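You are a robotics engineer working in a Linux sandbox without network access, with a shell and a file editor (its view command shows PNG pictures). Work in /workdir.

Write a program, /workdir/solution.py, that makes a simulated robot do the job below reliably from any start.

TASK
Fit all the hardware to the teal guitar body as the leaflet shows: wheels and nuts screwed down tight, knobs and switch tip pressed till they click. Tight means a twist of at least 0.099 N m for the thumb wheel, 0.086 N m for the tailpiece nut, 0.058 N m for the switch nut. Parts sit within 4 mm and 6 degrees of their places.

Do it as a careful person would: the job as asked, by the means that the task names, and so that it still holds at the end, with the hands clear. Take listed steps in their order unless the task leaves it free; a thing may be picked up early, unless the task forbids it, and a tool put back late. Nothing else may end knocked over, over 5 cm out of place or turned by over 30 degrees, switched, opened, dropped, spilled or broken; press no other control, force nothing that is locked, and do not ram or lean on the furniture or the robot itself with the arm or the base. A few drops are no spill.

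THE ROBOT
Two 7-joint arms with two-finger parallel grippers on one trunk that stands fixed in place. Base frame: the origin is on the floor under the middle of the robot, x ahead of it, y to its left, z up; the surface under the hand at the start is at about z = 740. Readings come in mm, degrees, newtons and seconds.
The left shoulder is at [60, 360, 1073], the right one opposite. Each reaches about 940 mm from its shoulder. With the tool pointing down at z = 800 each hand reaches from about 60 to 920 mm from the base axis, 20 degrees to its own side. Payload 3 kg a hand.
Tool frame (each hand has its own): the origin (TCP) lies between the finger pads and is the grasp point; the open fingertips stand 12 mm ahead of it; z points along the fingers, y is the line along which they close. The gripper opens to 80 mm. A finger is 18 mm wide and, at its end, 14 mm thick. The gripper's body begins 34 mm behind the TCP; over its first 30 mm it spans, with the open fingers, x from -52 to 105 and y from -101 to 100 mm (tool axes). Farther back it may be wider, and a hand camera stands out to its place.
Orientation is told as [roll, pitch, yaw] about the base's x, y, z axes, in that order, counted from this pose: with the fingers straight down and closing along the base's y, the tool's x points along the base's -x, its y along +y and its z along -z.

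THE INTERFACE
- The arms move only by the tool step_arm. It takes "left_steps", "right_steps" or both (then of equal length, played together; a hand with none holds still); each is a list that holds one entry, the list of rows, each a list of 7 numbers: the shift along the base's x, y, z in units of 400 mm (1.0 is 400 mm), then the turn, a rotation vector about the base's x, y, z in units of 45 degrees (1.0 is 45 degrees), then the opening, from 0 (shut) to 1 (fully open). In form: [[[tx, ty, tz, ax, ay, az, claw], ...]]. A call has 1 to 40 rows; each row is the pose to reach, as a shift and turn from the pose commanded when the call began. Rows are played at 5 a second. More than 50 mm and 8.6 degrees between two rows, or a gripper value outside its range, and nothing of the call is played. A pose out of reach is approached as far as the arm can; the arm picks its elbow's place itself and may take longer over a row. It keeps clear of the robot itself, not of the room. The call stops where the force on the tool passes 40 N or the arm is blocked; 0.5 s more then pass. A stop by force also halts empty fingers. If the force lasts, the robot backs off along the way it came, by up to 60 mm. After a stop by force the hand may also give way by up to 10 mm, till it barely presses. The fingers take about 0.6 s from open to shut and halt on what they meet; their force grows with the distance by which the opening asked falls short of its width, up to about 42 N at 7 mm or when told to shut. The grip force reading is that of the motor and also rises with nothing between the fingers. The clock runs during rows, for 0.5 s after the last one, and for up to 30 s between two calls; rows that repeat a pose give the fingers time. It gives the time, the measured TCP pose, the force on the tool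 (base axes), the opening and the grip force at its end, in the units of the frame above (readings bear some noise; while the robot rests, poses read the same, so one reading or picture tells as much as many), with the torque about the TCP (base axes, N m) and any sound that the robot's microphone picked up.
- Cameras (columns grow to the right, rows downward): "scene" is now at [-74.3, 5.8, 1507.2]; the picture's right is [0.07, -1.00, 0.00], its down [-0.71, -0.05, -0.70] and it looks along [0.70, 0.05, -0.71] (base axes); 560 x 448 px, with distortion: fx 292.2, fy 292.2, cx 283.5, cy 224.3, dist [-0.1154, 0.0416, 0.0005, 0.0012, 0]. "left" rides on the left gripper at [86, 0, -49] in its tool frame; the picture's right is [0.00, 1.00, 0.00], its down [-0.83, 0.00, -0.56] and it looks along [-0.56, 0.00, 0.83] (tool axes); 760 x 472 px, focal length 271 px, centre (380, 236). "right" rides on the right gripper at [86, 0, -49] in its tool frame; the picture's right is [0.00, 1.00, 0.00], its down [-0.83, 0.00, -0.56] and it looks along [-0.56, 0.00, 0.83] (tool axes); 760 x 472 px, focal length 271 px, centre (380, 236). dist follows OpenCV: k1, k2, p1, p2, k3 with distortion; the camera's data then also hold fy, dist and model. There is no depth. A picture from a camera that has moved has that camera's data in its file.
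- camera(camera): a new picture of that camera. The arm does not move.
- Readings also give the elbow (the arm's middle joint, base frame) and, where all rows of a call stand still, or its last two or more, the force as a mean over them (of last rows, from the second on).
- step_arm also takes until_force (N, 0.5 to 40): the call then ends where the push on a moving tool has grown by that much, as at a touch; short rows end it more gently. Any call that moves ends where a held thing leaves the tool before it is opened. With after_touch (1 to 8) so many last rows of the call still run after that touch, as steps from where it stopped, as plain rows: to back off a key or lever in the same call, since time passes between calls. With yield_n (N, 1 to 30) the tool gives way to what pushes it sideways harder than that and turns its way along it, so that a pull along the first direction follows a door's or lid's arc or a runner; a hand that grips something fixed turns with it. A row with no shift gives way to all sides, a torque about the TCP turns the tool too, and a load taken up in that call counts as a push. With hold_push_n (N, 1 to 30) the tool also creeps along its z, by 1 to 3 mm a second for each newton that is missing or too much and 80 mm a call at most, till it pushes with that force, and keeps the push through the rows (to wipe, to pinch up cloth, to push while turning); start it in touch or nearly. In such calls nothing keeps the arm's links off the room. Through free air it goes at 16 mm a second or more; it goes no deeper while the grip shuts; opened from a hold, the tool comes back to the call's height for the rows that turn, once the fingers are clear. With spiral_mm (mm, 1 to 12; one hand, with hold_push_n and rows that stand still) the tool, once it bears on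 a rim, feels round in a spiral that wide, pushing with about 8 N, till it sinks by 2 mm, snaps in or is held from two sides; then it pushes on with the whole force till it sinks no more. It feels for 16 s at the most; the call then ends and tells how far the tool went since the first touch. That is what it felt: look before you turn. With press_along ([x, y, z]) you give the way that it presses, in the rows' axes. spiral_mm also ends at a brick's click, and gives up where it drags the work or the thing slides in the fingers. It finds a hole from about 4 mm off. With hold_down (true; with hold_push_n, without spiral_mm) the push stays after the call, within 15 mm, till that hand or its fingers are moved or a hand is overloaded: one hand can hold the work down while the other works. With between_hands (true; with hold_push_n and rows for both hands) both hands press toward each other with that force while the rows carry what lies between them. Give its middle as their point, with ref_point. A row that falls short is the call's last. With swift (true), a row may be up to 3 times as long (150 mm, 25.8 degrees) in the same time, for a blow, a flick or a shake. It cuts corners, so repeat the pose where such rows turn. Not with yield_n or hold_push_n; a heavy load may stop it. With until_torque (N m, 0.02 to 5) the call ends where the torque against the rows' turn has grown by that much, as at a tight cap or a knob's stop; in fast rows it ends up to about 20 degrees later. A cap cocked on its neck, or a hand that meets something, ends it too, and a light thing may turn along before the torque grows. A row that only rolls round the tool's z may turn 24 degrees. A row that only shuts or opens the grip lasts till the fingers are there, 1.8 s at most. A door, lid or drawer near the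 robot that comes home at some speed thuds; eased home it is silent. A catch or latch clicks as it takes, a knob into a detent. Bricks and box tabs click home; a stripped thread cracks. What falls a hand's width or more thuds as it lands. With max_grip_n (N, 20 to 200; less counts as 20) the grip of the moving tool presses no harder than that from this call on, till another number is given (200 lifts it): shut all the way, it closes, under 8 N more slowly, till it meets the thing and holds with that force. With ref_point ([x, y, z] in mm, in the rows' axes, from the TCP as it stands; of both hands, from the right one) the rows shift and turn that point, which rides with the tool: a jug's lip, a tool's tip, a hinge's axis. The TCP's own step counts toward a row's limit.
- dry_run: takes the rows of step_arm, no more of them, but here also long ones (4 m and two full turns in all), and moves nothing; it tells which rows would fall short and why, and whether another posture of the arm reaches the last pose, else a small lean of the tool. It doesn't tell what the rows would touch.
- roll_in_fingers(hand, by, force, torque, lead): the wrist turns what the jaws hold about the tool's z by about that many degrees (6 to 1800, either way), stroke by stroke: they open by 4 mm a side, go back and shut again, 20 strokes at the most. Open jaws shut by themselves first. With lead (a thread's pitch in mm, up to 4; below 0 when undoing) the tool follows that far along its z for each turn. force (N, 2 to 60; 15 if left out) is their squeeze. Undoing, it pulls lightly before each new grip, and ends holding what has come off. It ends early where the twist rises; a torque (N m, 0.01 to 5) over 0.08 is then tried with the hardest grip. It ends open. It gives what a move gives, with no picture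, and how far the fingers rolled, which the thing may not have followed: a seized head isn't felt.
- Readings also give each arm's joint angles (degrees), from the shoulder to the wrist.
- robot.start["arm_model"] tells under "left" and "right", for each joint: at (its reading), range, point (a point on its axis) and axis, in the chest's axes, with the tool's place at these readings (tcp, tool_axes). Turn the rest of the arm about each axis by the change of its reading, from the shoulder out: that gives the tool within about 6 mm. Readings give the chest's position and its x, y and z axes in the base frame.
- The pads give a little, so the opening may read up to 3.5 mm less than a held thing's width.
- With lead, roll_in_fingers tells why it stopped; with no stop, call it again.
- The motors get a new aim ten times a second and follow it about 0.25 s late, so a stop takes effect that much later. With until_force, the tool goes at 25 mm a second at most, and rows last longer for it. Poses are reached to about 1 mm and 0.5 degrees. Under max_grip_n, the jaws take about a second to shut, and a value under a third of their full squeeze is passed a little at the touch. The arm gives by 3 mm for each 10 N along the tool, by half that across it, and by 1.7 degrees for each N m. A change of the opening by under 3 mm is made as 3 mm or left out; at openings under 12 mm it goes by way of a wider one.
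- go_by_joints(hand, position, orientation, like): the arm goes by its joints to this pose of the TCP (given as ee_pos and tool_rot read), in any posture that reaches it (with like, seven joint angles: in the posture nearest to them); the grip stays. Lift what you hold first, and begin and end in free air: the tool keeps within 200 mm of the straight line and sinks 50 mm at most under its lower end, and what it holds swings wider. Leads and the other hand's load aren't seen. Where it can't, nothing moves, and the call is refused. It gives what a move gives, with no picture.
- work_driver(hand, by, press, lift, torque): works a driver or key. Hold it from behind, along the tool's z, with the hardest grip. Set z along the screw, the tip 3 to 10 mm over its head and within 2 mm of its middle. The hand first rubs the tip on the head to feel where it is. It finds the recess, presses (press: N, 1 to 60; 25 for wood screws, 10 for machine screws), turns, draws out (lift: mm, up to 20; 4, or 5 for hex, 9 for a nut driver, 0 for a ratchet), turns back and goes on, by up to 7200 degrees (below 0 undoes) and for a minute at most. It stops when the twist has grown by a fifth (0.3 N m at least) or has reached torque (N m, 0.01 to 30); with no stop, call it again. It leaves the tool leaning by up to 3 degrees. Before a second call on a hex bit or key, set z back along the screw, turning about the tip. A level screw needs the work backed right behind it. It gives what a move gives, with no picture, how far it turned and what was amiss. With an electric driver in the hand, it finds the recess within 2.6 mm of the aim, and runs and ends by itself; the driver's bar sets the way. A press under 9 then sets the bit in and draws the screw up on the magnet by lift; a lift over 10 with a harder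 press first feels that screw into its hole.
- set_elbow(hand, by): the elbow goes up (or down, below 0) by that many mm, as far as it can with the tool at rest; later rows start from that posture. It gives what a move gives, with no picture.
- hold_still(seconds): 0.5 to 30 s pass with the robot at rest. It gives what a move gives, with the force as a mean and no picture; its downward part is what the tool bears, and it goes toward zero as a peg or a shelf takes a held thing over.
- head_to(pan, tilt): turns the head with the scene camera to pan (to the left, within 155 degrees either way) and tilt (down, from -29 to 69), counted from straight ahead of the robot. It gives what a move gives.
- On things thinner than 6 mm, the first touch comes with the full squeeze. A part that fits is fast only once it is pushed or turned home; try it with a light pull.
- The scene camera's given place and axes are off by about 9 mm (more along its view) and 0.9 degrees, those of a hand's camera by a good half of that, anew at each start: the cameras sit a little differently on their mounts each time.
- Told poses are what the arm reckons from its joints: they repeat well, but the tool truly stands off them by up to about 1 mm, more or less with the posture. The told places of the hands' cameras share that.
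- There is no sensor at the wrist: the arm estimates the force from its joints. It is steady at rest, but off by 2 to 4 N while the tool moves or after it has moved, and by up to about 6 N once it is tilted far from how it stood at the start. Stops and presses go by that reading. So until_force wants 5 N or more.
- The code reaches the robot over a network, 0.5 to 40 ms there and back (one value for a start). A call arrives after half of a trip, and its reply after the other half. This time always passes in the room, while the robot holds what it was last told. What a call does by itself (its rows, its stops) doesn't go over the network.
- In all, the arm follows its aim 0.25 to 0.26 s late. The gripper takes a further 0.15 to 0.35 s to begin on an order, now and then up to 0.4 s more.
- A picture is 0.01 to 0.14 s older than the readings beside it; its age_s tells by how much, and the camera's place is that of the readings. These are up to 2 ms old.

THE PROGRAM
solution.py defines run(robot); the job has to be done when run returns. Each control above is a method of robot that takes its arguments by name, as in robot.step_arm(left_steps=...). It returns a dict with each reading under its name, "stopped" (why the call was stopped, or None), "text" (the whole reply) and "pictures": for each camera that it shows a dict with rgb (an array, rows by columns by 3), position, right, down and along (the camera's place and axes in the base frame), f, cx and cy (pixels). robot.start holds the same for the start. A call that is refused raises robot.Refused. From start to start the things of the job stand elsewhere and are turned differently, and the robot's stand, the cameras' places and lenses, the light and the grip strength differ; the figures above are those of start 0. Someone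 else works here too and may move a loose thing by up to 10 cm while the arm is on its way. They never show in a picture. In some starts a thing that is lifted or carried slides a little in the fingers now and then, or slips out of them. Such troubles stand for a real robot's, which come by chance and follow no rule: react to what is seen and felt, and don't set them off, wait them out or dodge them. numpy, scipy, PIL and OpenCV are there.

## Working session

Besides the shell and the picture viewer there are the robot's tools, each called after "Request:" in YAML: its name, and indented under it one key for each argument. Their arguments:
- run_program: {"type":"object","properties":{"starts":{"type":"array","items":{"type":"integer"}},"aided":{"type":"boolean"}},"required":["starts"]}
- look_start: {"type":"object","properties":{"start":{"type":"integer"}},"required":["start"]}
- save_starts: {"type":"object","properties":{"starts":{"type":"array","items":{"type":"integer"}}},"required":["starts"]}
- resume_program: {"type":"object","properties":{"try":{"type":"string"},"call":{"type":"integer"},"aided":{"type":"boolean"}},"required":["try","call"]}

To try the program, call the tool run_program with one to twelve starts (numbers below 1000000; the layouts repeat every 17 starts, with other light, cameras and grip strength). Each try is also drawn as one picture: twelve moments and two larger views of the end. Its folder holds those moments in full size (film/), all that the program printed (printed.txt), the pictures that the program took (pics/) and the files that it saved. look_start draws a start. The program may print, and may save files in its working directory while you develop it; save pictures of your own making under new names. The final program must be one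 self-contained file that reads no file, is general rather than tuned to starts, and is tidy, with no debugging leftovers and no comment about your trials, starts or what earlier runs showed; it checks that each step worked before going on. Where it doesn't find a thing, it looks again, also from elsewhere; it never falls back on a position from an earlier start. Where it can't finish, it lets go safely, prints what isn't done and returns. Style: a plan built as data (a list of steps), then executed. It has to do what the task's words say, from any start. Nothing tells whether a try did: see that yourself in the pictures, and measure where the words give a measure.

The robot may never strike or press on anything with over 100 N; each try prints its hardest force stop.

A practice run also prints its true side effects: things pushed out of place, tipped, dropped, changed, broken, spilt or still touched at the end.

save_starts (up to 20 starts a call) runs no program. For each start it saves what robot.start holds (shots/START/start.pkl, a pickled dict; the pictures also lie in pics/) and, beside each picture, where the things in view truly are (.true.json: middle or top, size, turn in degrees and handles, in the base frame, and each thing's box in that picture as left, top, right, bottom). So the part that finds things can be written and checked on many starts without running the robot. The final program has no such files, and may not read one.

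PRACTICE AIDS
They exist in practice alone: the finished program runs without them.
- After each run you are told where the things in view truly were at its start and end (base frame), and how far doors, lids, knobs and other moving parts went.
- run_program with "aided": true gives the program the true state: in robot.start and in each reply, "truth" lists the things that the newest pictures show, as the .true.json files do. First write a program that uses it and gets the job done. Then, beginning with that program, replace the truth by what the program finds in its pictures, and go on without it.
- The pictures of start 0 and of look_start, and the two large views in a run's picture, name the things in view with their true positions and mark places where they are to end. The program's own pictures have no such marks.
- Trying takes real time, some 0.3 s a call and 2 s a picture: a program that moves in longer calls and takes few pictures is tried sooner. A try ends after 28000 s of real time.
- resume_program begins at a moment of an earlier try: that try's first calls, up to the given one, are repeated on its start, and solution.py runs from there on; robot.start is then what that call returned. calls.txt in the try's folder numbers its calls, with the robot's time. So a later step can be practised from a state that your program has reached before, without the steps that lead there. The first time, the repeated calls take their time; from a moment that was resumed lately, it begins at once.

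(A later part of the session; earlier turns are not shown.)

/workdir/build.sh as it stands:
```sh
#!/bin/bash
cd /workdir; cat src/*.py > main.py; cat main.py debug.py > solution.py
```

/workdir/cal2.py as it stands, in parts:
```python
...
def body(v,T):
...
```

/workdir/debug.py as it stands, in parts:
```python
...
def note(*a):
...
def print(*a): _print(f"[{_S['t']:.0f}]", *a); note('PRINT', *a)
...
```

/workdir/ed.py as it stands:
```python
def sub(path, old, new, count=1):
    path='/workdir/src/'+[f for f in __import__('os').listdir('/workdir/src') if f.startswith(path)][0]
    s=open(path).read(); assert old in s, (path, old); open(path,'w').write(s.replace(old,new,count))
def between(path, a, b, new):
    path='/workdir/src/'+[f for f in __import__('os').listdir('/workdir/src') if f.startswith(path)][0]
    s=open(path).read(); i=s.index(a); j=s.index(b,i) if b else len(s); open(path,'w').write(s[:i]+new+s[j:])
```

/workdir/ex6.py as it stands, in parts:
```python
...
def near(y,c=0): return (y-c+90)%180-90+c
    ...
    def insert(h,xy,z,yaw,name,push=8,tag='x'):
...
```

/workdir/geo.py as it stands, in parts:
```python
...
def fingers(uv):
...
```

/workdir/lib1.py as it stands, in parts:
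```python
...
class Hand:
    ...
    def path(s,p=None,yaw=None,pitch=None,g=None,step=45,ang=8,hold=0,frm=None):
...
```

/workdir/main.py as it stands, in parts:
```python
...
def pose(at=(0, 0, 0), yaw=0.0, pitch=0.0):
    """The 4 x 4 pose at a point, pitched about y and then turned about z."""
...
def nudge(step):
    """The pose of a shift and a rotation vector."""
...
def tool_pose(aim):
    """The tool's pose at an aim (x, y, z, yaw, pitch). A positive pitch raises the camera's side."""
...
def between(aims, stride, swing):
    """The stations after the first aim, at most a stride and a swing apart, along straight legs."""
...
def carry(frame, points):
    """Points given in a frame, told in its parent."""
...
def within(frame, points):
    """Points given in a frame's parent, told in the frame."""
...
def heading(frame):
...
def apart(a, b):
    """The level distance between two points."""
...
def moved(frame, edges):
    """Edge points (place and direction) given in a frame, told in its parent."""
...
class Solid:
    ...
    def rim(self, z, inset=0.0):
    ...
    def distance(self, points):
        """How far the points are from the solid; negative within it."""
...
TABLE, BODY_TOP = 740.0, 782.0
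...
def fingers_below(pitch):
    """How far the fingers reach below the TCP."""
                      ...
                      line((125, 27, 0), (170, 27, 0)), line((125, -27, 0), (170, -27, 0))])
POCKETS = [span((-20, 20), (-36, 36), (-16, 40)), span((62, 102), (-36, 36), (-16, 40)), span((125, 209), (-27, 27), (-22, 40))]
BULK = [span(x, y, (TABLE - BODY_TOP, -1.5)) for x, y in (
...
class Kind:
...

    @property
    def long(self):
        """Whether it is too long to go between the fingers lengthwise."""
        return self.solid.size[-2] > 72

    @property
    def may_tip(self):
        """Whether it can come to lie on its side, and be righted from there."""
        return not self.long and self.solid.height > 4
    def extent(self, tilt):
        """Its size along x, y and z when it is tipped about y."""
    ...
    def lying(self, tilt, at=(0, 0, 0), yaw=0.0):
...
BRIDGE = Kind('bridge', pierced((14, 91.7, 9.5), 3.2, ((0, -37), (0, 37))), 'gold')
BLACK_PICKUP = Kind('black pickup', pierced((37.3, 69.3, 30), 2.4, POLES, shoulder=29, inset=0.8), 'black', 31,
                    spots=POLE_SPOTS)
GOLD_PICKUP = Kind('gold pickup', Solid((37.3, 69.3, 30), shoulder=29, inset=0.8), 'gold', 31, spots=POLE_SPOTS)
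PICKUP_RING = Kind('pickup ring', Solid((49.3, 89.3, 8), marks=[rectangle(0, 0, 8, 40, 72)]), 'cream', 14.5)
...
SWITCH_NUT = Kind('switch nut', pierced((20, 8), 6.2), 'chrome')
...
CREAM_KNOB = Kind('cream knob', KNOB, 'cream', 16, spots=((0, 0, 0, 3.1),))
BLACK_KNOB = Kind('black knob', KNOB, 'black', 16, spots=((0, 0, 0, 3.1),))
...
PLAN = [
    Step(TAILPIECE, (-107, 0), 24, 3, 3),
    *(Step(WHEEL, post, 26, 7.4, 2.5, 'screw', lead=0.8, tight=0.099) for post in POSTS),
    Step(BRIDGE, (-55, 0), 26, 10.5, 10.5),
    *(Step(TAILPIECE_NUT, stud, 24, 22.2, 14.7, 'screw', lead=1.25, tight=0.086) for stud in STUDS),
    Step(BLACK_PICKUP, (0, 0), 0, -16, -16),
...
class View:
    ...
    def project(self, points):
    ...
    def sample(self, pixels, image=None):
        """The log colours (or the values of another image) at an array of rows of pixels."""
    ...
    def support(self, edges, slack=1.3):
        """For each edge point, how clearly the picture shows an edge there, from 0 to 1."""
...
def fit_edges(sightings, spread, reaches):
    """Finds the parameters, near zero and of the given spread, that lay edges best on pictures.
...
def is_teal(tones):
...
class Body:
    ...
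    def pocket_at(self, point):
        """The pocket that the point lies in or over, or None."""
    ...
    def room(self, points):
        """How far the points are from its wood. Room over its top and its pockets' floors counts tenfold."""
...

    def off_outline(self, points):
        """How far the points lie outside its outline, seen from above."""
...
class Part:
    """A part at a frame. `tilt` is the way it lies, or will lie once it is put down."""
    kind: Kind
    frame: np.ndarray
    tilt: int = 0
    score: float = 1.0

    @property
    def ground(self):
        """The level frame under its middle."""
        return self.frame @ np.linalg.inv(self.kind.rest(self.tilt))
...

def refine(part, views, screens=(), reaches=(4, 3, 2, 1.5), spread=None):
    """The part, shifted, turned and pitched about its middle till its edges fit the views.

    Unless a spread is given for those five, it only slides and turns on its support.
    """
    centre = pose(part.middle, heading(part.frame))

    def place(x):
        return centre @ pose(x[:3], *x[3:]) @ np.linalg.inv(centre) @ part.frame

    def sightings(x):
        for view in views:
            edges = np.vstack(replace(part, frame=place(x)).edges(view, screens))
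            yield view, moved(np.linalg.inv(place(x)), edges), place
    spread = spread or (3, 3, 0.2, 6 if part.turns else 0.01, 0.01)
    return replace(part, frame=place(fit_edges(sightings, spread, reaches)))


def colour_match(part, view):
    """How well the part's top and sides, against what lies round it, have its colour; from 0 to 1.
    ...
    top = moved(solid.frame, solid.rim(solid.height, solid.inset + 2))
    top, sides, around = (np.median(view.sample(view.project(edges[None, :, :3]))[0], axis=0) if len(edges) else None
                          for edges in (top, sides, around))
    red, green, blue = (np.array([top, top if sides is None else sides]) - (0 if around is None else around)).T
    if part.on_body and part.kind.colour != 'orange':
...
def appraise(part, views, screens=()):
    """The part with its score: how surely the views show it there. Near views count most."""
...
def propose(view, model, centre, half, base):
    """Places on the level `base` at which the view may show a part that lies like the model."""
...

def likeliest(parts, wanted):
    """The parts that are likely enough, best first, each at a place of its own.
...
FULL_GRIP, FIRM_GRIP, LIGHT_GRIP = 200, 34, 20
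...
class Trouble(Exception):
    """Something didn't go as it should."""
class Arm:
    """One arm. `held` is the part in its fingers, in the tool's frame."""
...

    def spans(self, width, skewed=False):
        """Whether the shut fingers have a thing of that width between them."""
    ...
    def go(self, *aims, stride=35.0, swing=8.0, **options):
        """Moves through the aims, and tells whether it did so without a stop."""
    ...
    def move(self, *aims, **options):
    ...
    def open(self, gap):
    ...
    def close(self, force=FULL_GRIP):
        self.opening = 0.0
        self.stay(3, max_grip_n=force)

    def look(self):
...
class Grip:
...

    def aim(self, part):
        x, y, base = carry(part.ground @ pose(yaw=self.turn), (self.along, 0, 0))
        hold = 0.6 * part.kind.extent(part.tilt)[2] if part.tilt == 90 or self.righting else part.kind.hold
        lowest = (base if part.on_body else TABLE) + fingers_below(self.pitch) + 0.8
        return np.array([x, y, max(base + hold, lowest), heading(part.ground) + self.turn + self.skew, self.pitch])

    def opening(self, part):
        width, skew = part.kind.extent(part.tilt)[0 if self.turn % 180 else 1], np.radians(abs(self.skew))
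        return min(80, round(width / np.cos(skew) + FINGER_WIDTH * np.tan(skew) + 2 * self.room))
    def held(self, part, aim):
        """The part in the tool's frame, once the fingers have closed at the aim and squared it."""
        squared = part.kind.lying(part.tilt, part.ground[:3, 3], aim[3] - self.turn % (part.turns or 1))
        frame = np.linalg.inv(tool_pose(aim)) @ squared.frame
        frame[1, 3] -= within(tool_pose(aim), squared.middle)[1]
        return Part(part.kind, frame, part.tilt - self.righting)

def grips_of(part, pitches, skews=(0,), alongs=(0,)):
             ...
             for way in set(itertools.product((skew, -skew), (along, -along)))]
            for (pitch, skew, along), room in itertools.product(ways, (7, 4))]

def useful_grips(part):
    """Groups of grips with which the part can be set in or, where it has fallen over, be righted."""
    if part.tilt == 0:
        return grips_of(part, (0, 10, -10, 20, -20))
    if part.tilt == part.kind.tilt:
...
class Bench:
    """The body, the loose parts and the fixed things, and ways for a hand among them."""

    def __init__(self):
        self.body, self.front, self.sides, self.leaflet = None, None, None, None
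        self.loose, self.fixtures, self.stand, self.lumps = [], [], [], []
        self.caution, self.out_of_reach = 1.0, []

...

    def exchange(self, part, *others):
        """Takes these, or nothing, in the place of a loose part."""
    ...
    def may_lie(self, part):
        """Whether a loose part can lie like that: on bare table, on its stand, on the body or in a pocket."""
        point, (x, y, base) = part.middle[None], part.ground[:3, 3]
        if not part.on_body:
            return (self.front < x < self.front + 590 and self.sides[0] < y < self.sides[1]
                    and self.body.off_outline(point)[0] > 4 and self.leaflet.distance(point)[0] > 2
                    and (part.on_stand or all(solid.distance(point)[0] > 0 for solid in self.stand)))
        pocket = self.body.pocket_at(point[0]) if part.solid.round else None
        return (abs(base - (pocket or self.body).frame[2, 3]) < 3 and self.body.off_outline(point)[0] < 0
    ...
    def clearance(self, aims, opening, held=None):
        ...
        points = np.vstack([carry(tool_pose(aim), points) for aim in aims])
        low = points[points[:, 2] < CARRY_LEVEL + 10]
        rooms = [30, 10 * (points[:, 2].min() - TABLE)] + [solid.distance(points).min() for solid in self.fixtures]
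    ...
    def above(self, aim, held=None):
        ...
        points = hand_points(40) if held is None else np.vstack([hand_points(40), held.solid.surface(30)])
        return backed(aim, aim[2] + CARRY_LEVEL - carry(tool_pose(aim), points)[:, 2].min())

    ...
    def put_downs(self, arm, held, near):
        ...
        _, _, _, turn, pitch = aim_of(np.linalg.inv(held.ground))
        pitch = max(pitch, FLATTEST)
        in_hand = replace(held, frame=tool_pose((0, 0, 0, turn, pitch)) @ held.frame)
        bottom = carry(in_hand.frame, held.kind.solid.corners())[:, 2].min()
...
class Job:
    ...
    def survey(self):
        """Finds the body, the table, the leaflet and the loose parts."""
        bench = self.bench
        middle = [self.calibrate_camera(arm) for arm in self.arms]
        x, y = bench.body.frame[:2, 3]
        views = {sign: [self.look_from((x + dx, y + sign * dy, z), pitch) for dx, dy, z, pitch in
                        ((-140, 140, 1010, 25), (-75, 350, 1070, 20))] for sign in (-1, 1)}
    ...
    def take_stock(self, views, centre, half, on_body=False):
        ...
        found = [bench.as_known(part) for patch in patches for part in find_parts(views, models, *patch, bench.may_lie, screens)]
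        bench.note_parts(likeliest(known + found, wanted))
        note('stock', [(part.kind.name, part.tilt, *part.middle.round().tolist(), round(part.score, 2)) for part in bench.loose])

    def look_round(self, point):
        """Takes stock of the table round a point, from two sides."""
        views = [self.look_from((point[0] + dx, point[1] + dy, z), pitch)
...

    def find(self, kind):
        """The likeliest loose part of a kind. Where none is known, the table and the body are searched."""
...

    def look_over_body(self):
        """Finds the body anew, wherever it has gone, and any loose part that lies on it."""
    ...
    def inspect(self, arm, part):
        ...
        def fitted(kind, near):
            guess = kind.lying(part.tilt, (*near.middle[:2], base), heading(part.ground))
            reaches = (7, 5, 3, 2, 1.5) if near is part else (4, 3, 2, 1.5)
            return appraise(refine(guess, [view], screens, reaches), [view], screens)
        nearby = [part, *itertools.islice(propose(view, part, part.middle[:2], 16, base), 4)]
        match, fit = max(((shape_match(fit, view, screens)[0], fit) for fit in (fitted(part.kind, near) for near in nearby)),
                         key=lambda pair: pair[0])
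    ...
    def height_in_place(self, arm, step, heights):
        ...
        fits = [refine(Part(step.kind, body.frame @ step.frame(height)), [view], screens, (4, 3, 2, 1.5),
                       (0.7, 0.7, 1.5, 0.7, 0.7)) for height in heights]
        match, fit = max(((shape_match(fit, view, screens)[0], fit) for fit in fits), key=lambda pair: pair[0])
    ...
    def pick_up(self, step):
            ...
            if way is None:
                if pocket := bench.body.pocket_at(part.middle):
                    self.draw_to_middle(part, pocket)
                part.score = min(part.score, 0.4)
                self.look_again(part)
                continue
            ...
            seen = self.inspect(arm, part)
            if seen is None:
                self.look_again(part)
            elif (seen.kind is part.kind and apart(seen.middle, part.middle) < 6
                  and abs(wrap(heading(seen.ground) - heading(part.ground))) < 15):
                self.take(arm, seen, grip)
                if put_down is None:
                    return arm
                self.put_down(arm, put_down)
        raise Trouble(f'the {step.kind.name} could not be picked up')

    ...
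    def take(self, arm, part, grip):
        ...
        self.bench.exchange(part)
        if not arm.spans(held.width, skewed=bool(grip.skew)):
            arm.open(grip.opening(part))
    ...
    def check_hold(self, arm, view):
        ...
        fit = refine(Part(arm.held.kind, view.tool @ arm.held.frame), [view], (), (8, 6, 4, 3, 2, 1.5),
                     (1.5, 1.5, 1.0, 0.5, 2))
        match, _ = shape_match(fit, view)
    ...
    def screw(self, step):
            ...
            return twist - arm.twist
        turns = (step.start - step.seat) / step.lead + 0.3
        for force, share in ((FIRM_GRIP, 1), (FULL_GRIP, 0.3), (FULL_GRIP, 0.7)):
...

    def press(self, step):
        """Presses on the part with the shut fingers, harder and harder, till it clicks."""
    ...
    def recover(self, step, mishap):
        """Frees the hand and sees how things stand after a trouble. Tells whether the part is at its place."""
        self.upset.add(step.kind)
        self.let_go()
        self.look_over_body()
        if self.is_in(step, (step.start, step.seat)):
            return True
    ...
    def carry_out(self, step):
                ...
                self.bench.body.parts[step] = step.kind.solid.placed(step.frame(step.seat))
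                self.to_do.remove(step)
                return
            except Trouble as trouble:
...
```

View /workdir/v/a.png

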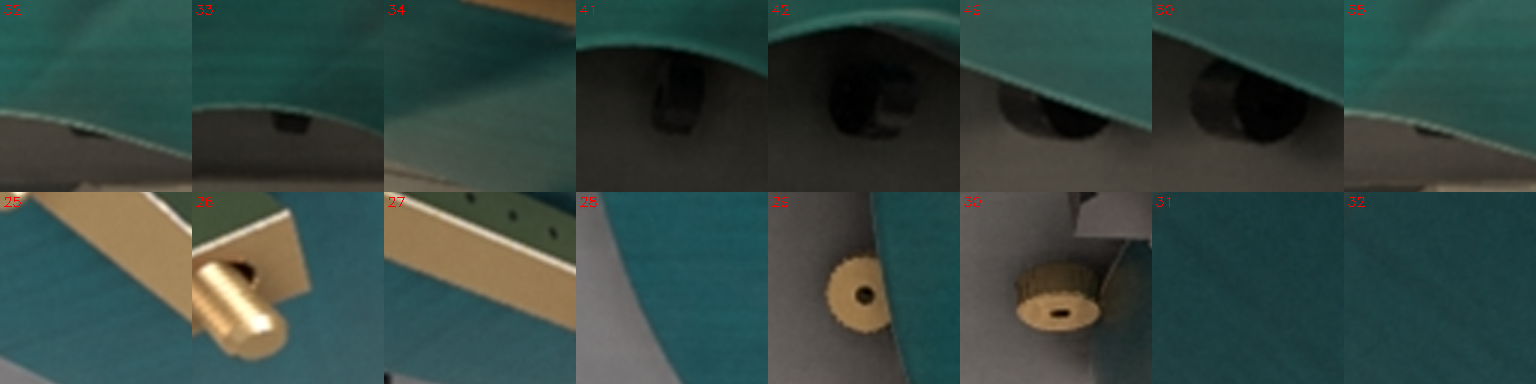

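```bash
cd /workdir && cp -r src src_022
cat > /tmp/e.py <<'E'
import sys; sys.path.insert(0,'/workdir')
from ed import *
sub('20',"(-27, 27), (-22, 40))","(-27, 27), (-16, 40))")
# parts
sub('45','''    """A part at a frame. `tilt` is the way it lies, or will lie once it is put down."""''',
'''    """A part at a frame. `tilt` is the way it lies, or will lie once it is put down.

    One that is `askew` has come to rest on or against other things.
    """''')
sub('45',"    score: float = 1.0\n","    score: float = 1.0\n    askew: bool = False\n")
sub('45','''        """The level frame under its middle."""''','''        """The frame under its middle, which is level unless it is askew."""''')
between('45','def refine(','def colour_match','''def refine(part, views, screens=(), reaches=(4, 3, 2, 1.5), spread=None):
    """The part, shifted and turned about its middle till its edges fit the views.

    Unless it is askew or a spread is given for the shift and the turn, it stays on its support.
    """
    centre = pose(part.middle, heading(part.frame))

    def place(x):
        return centre @ nudge(x) @ np.linalg.inv(centre) @ part.frame

    def sightings(x):
        for view in views:
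            edges = np.vstack(replace(part, frame=place(x)).edges(view, screens))
            yield view, moved(np.linalg.inv(place(x)), edges), place
    free = (5, 5, 6, 20, 20, 15) if part.askew else (3, 3, 0.2, 0.01, 0.01, 6 if part.turns else 0.01)
    return replace(part, frame=place(fit_edges(sightings, spread or free, reaches)))


''')
between('45',"    top, sides, around = (np.median","    red, green, blue","""    top, sides, around = (colour_at(view, edges, part.on_body) for edges in (top, sides, around))
""")
sub('45','def colour_match(','''def colour_at(view, edges, teal_counts):
    """The median log colour at the points, or None if there are none."""
    if not len(edges):
        return None
    tones = view.sample(view.project(edges[None, :, :3]))[0]
    return np.median(tones if teal_counts or is_teal(tones).all() else tones[~is_teal(tones)], axis=0)


def colour_match(''')
sub('45','def likeliest(','''def find_askew(views, kind, body, allowed):
    """The parts of a kind that the views may show leaning on the body or on what stands on it."""
    screens, seeds = body.bulk + body.solids, []
    for tilt, level, view in itertools.product((0, 90) if kind.may_tip else (0,), (-20, -8, 3, 12, 21), views):
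        likely = (part for part in propose(view, kind.lying(tilt), body.frame[:2, 3], (190, 220), BODY_TOP + level)
                  if body.off_outline(part.middle[None])[0] < 30 and colour_match(part, view) > 0.3
                  and body.gap_to(part.middle[None]) > -2)
        seeds += [appraise(refine(replace(part, askew=True), views, screens, (8, 6, 4)), views, screens)
                  for part in itertools.islice(likely, 6)]
    for seed in sorted(seeds, key=lambda part: -part.score)[:8]:
        for lean in ((0, 0), (20, 0), (-20, 0), (0, 25), (0, -25)):
            guess = replace(seed, frame=seed.frame @ nudge((0, 0, 0, *lean, 0)))
            guess.frame[:3, 3] += seed.middle - guess.middle
            part = appraise(refine(guess, views, screens, (8, 6, 5, 4, 3, 2, 1.5)), views, screens)
            if allowed(part):
                yield replace(part, score=0.9 * part.score)


def likeliest(''')
sub('40','''    def off_outline(self, points):''','''    def gap_to(self, points):
        """How near the points come to its wood, to what stands on it or to the table; negative within those."""
        wood = self.room(points).min()
        return min(wood / 10, points[:, 2].min() - TABLE, *(solid.distance(points).min() for solid in self.solids))

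    def off_outline(self, points):''')
# arm
between('50',"    def spans(","    def go(",'''    def spans(self, width):
        """Whether the shut fingers have a thing of that width between them."""
        return width - 4 < self.gap < width + 2.5

''')
sub('50',"""        self.opening = 0.0
        self.stay(3, max_grip_n=force)
""","""        \"\"\"Shuts the fingers. A jolt halts them, so they may have to be told again.\"\"\"
        self.opening = 0.0
        for _ in range(3):
            if self.stay(3, max_grip_n=force):
                break
""")
# grips
between('60',"    def aim(self, part):","    def opening(",'''    def aim(self, part):
        height = part.kind.extent(part.tilt)[2]
        hold = 0.6 * height if part.tilt == 90 or self.righting else part.kind.hold
        (_, _, base), (x, y, _) = carry(part.ground @ pose(yaw=self.turn), [(self.along, 0, z) for z in (0, 0.7 * height)])
        lowest = (base if part.on_body else TABLE) + fingers_below(self.pitch) + 0.8
        return np.array([x, y, max(base + hold, lowest), heading(part.ground) + self.turn + self.skew, self.pitch])

''')
between('60',"        squared = part.kind.lying(","        return Part(part.kind, frame",'''        tool, (x, _, z) = tool_pose(aim), part.ground[:3, 2] @ pose(yaw=aim[3])[:3, :3]
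        squared = part.kind.lying(part.tilt, yaw=-self.turn)
        centred = pose(-squared.middle) @ squared.frame
        frame = np.linalg.inv(tool) @ pose(part.middle, aim[3], np.degrees(np.arctan2(x, z))) @ centred
        frame[1, 3] -= within(tool, part.middle)[1]
''')
sub('60',"for (pitch, skew, along), room in itertools.product(ways, (7, 4))]","for (pitch, skew, along), room in itertools.product(ways, (12, 7, 4) if part.askew else (7, 4))]")
sub('60',"""    if part.tilt == 0:
        return grips_of""","""    if part.askew:
        return []
    if part.tilt == 0:
        return grips_of""")
sub('60','''    """The body, the loose parts and the fixed things, and ways for a hand among them."""''',
'''    """The body, the loose parts and the fixed things, and ways for a hand among them.

    `misses` are parts that were taken to be there and could not be had; `level` is the height
    at which a hand passes over everything.
    """''')
sub('60',"        self.caution, self.out_of_reach = 1.0, []","        self.caution, self.level, self.out_of_reach, self.misses = 1.0, CARRY_LEVEL, [], []")
sub('60','''on bare table, on its stand, on the body or in a pocket."""
        point, (x, y, base) = part.middle[None], part.ground[:3, 3]
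''','''on bare table, on its stand, on the body or in a pocket."""
        point, (x, y, base) = part.middle[None], part.ground[:3, 3]
        if sum(miss.kind is part.kind and np.linalg.norm(miss.middle - point) < 4 for miss in self.misses) > 1:
            return False
        if part.askew:
            return part.on_body and -4 < self.body.gap_to(part.outer_points) < 4 and part.ground[2, 2] > 0.5
''')
sub('45','''    @property
    def middle(self):''','''    @property
    def outer_points(self):
        """Points along its outer edges."""
        solid = self.kind.solid
        return carry(self.frame, np.vstack([solid.rim(0), solid.rim(solid.height, solid.inset)])[:, :3])

    @property
    def middle(self):''')
sub('60',"low = points[points[:, 2] < CARRY_LEVEL + 10]","low = points[points[:, 2] < self.level + 10]")
sub('60',"return backed(aim, aim[2] + CARRY_LEVEL - carry","return backed(aim, aim[2] + self.level - carry")
sub('60',"        pitch = max(pitch, FLATTEST)\n","        pitch = np.clip(pitch, FLATTEST, STEEPEST)\n")
# job
between('70',"        bench.note_parts(likeliest(known + found, wanted))","        note('stock'","""        bench.note_parts(likeliest(known + found, wanted))
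        for kind in self.upset if on_body else ():
            if len(bench.parts_of(kind, 0.62)) < wanted.count(kind):
                bench.note_parts(likeliest([*bench.loose, *find_askew(views, kind, bench.body, bench.may_lie)], wanted))
""")
sub('70',"[(part.kind.name, part.tilt, *part","[(part.kind.name, part.tilt + part.askew, *part")
sub('60','''    def exchange(self''','''    def parts_of(self, kind, least):
        """The loose parts of a kind that have at least that score."""
        return [part for part in self.loose if part.kind is kind and part.score > least]

    def exchange(self''')
between('70',"    def find(self, kind):","    def look_over_body",'''    def searches(self, kind):
        """The looks that cover the table and the body, beginning near the hand."""
        middle = self.bench.body.frame[1, 3]
        patches = [(self.bench.front + dx, middle + dy) for dx in (130, 400) for dy in (400, 140, -140, -400)]
        way = [self.arm.aim]
        while patches:
            patches.sort(key=lambda patch: apart(patch, way[-1]))
            way.append(patches.pop(0))
            yield functools.partial(self.look_round, way[-1])
        yield self.look_over_body

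    def find(self, kind, searches):
        """The likeliest loose part of a kind, first of all one on the body. While one is missing, it is searched for."""
        while len(self.bench.parts_of(kind, 0.45)) < [step.kind for step in self.to_do].count(kind):
            self.upset.add(kind)
            search = next(searches, None)
            if search is None:
                break
            search()
        if not self.bench.parts_of(kind, 0):
            raise Trouble(f'no {kind.name} is in sight')
        return max(self.bench.parts_of(kind, 0), key=lambda part: part.score + (part.on_body and part.score > 0.5))

''')
sub('70',"""            guess = kind.lying(part.tilt, (*near.middle[:2], base), heading(part.ground))
            reaches = (7, 5, 3, 2, 1.5) if near is part else (4, 3, 2, 1.5)
            return appraise(refine(guess, [view], screens, reaches), [view], screens)
        nearby = [part, *itertools.islice(propose(view, part, part.middle[:2], 16, base), 4)]
""","""            guess = near if part.askew else kind.lying(part.tilt, (*near.middle[:2], base), heading(part.ground))
            reaches = (7, 5, 3, 2, 1.5) if near is part else (4, 3, 2, 1.5)
            return appraise(refine(guess, [view], screens, reaches, (1.5,) * 6 if part.askew else None), [view], screens)
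        nearby = [part, *itertools.islice(propose(view, part, part.middle[:2], 16, base), 0 if part.askew else 4)]
""")
sub('70',"(0.7, 0.7, 1.5, 0.7, 0.7))","(0.7, 0.7, 1.5, 0.01, 0.7, 0.7))")
sub('70',"(1.5, 1.5, 1.0, 0.5, 2))","(1.5, 1.5, 1.0, 0.01, 2, 0.5))")
sub('70',"""        bench = self.bench
        for _ in range(TRIES + 4):
            part = self.find(step.kind)
            if part.kind.spots and (part.tilt""","""        bench, searches = self.bench, self.searches(step.kind)
        for _ in range(TRIES + 4):
            part = self.find(step.kind, searches)
            if part.kind.spots and not part.askew and (part.tilt""")
sub('70',"""                if pocket := bench.body.pocket_at(part.middle):
                    self.draw_to_middle(part, pocket)
                part.score = min(part.score, 0.4)
""","""                if part.solid.round and (pocket := bench.body.pocket_at(part.middle)):
                    self.draw_to_middle(part, pocket)
                part.score = min(part.score, 0.4)
                bench.misses.append(part)
""")
sub('70',"""            if seen is None:
                self.look_again(part)""","""            if seen is None:
                bench.misses.append(part)
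                self.look_again(part)""")
sub('70',"""                if put_down is None:
                    return arm
""","""                if put_down is None:
                    bench.level = CARRY_LEVEL
                    return arm
""")
sub('70',"        if not arm.spans(held.width, skewed=bool(grip.skew)):","        if not (arm.gap > 0.6 * held.width if grip.skew or part.askew else arm.spans(held.width)):")
sub('70',"""        self.upset.add(step.kind)
        self.let_go()
""","""        self.upset.add(step.kind)
        self.bench.level = CARRY_LEVEL + (0 if step.kind.solid.round else 32)
        self.let_go()
""")
sub('70',"""                self.to_do.remove(step)
""","""                self.bench.level = CARRY_LEVEL
                self.to_do.remove(step)
""")
between('70',"        turns = (step.start - step.seat) / step.lead + 0.3","    def press(",'''
        def pull():
            """Tries the part with a light pull. One that lies upside down sinks past the thread, and comes off."""
            grasp(FIRM_GRIP)
            gripped = arm.aim
            if arm.feel_to(lifted(gripped, 8), stride=1) and arm.spans(width):
                loose = kind.lying(180 * sunk, carry(self.bench.body.frame, (*step.place, height)))
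                arm.held = Grip(0).held(loose, gripped)
                raise Trouble(f'the {kind.name} does not take its thread')
            arm.open(width + 8)
            arm.move(gripped)
        turns, sunk = (step.start - step.seat) / step.lead + 0.3, height < (step.start + step.seat) / 2
        if sunk:
            pull()
        for force, share in ((FIRM_GRIP, 1), (FULL_GRIP, 0.3), (FULL_GRIP, 0.7)):
            for _ in range(int(np.ceil(360 * share * turns / sweep))):
                stroke(LIGHT_GRIP, sweep, 23)
            tight = (count for count in range(6) if stroke(force, 12, 2.5) > step.tight + 0.04)
            if len(list(itertools.islice(tight, 2))) == 2:
                self.withdraw(arm)
                return
            pull()
        raise Trouble(f'the {kind.name} does not come tight')

''')
E
python3 /tmp/e.py && ./build.sh && cat > t27.py <<'E'
from off import *
import main,sys
LOG=[]; main.note=lambda *a:LOG.append(a)
import t10; main.note=lambda *a:LOG.append(a)
def job(v,i,known=()):
    J=Job.__new__(Job); B=J.bench=Bench(); B.body=v.body; J.to_do=[s for s in PLAN if s not in v.body.parts]; J.upset=set(); fr,L,_=pickle.load(open(f'v/room{i}.pkl','rb')); y=B.body.frame[1,3]; B.furnish(fr,(y-490,y+580),L,420); return J
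def show(p,B): return f"{p.kind.name} t{p.tilt} a{int(p.askew)} {within(B.body.frame,p.middle).round(1)} lean{np.degrees(np.arccos(min(1,p.frame[2,2]))):.0f} yaw{heading(p.ground):.0f} {p.score:.2f}"
def test(run,ks,kind,plan=True):
    i=int(run.split('start')[1])%17; i=i if i!=14 else 13
    Vs=[W(run,k) for k in ks]; J=job(Vs[-1],i); J.upset={kind}; t=time.time(); B=J.bench
    J.take_stock(Vs,B.body.frame[:2,3],(200,200),True)
    print(run,ks,f'{time.time()-t:.0f}s truth',[(within(B.body.frame,t['centre']).round(1),t['tilt'],t['yaw']) for t in Vs[-1].truth if t['name'].endswith(kind.name) and t['centre'][2]>752])
    for p in B.loose: print('    ',show(p,B))
    if plan and B.loose:
        R=t10.Fake(i); arms=[Arm(R,'left'),Arm(R,'right')]; t=time.time(); B.level+=0 if kind.solid.round else 32
        w=B.way_to_take(arms,B.loose[0],next(s for s in PLAN if s.kind is kind)); print('     way',w and (w[0].side,w[1],w[2]),f'{time.time()-t:.0f}s')
    return J,Vs
if __name__=='__main__':
    test('022_start11',(26,27),BLACK_PICKUP); test('022_start11',(70,71),CREAM_KNOB); test('022_start11',(48,49),PICKUP_RING)
    for k in (GOLD_PICKUP,PICKUP_RING,BRIDGE,SWITCH_NUT,BLACK_KNOB): test('022_start11',(26,27),k,False)
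E
OMP_NUM_THREADS=1 python t27.py 2>&1 | cut -c1-200
```

```text
022_start11 (26, 27) 24s truth [(array([-109.5,   -3.5,   27.1]), 23, 89.0)]
     black pickup t90 a0 [-106.4   -7.4   18.6] lean90 yaw88 0.53
     way ('left', Grip(turn=270, pitch=0, skew=0, along=0, room=7, righting=0), array([672.71, 358.48, 762.68,  -0.  ,  -0.  ])) 0s
022_start11 (70, 71) 21s truth [(array([140.3,  12.8,  -2.7]), 90, 86.0)]
     cream knob t90 a1 [141.  12.  -3.] lean90 yaw177 0.82
     cream knob t90 a0 [70.7 22.9 -3.7] lean90 yaw-93 0.44
     way None 9s
022_start11 (48, 49) 17s truth [(array([-138.7,   16.3,    6.6]), 4, 84.0)]
     pickup ring t0 a1 [-137.7   16.6    5.3] lean4 yaw84 0.86
     pickup ring t0 a1 [122.6 147.3  18.1] lean14 yaw174 0.44
     way ('left', Grip(turn=270, pitch=0, skew=0, along=0, room=12, righting=0), array([756.71, 354.89, 754.81, -90.  ,   0.04])) 0s
022_start11 (26, 27) 22s truth [(array([-251.5,  -61.4,  -26.9]), 0, -75.0)]
     gold pickup t0 a1 [-213.9   39.2   -0.1] lean11 yaw78 0.57
022_start11 (26, 27) 18s truth []
     pickup ring t0 a1 [-63.  164.2   6.7] lean20 yaw6 0.50
     pickup ring t0 a0 [146.   -2.2   4.3] lean0 yaw178 0.39
022_start11 (26, 27) 15s truth []
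     bridge t0 a1 [-60.4 152.6   0.9] lean47 yaw-180 0.57
022_start11 (26, 27) 22s truth []
     switch nut t90 a1 [151.9 -20.1 -19.8] lean99 yaw-176 0.66
     switch nut t0 a1 [213.3 -24.5  -8.2] lean40 yaw5 0.63
022_start11 (26, 27) 22s truth []
     black knob t90 a1 [-203.6  -94.2    4.2] lean92 yaw-165 0.63
     black knob t90 a0 [ 70.6 -22.5  -3.7] lean90 yaw-91 0.46
```

```bash
cd /workdir; ls; wc -l src/*.py; cat build.sh
```

```text
build.sh
cal1.pkl
cal1.py
cal2.pkl
cal2.py
cal3.pkl
cal3.py
cal4.py
debug.py
ed.py
ex1.py
ex2.py
ex3.py
ex4.py
ex5.py
ex6.py
ex7.py
ex8.py
fitg.py
geo.py
gfit.pkl
lg.sh
lib0.py
lib1.py
main.py
mounts.pkl
off.py
par.sh
pics
runs
sheet.py
shots
solution.py
src
src_019
src_022
start0
t1.py
t10.py
t11.py
t12.py
t13.py
t14.py
t15.py
t16.py
t2.py
t20.py
t21.py
t22.py
t23.py
t24.py
t25.py
t26.py
t27.py
t3.py
t4.py
t5.py
t6.py
t7.py
t8.py
t9.py
v
vlib.py
   16 src/00_head.py
  187 src/10_geometry.py
  184 src/20_model.py
  109 src/30_view.py
  171 src/40_find.py
  214 src/45_parts.py
   42 src/47_room.py
  154 src/50_arm.py
  269 src/60_bench.py
  526 src/70_job.py
 1872 total
#!/bin/bash
cd /workdir; cat src/*.py > main.py; cat main.py debug.py > solution.py
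```

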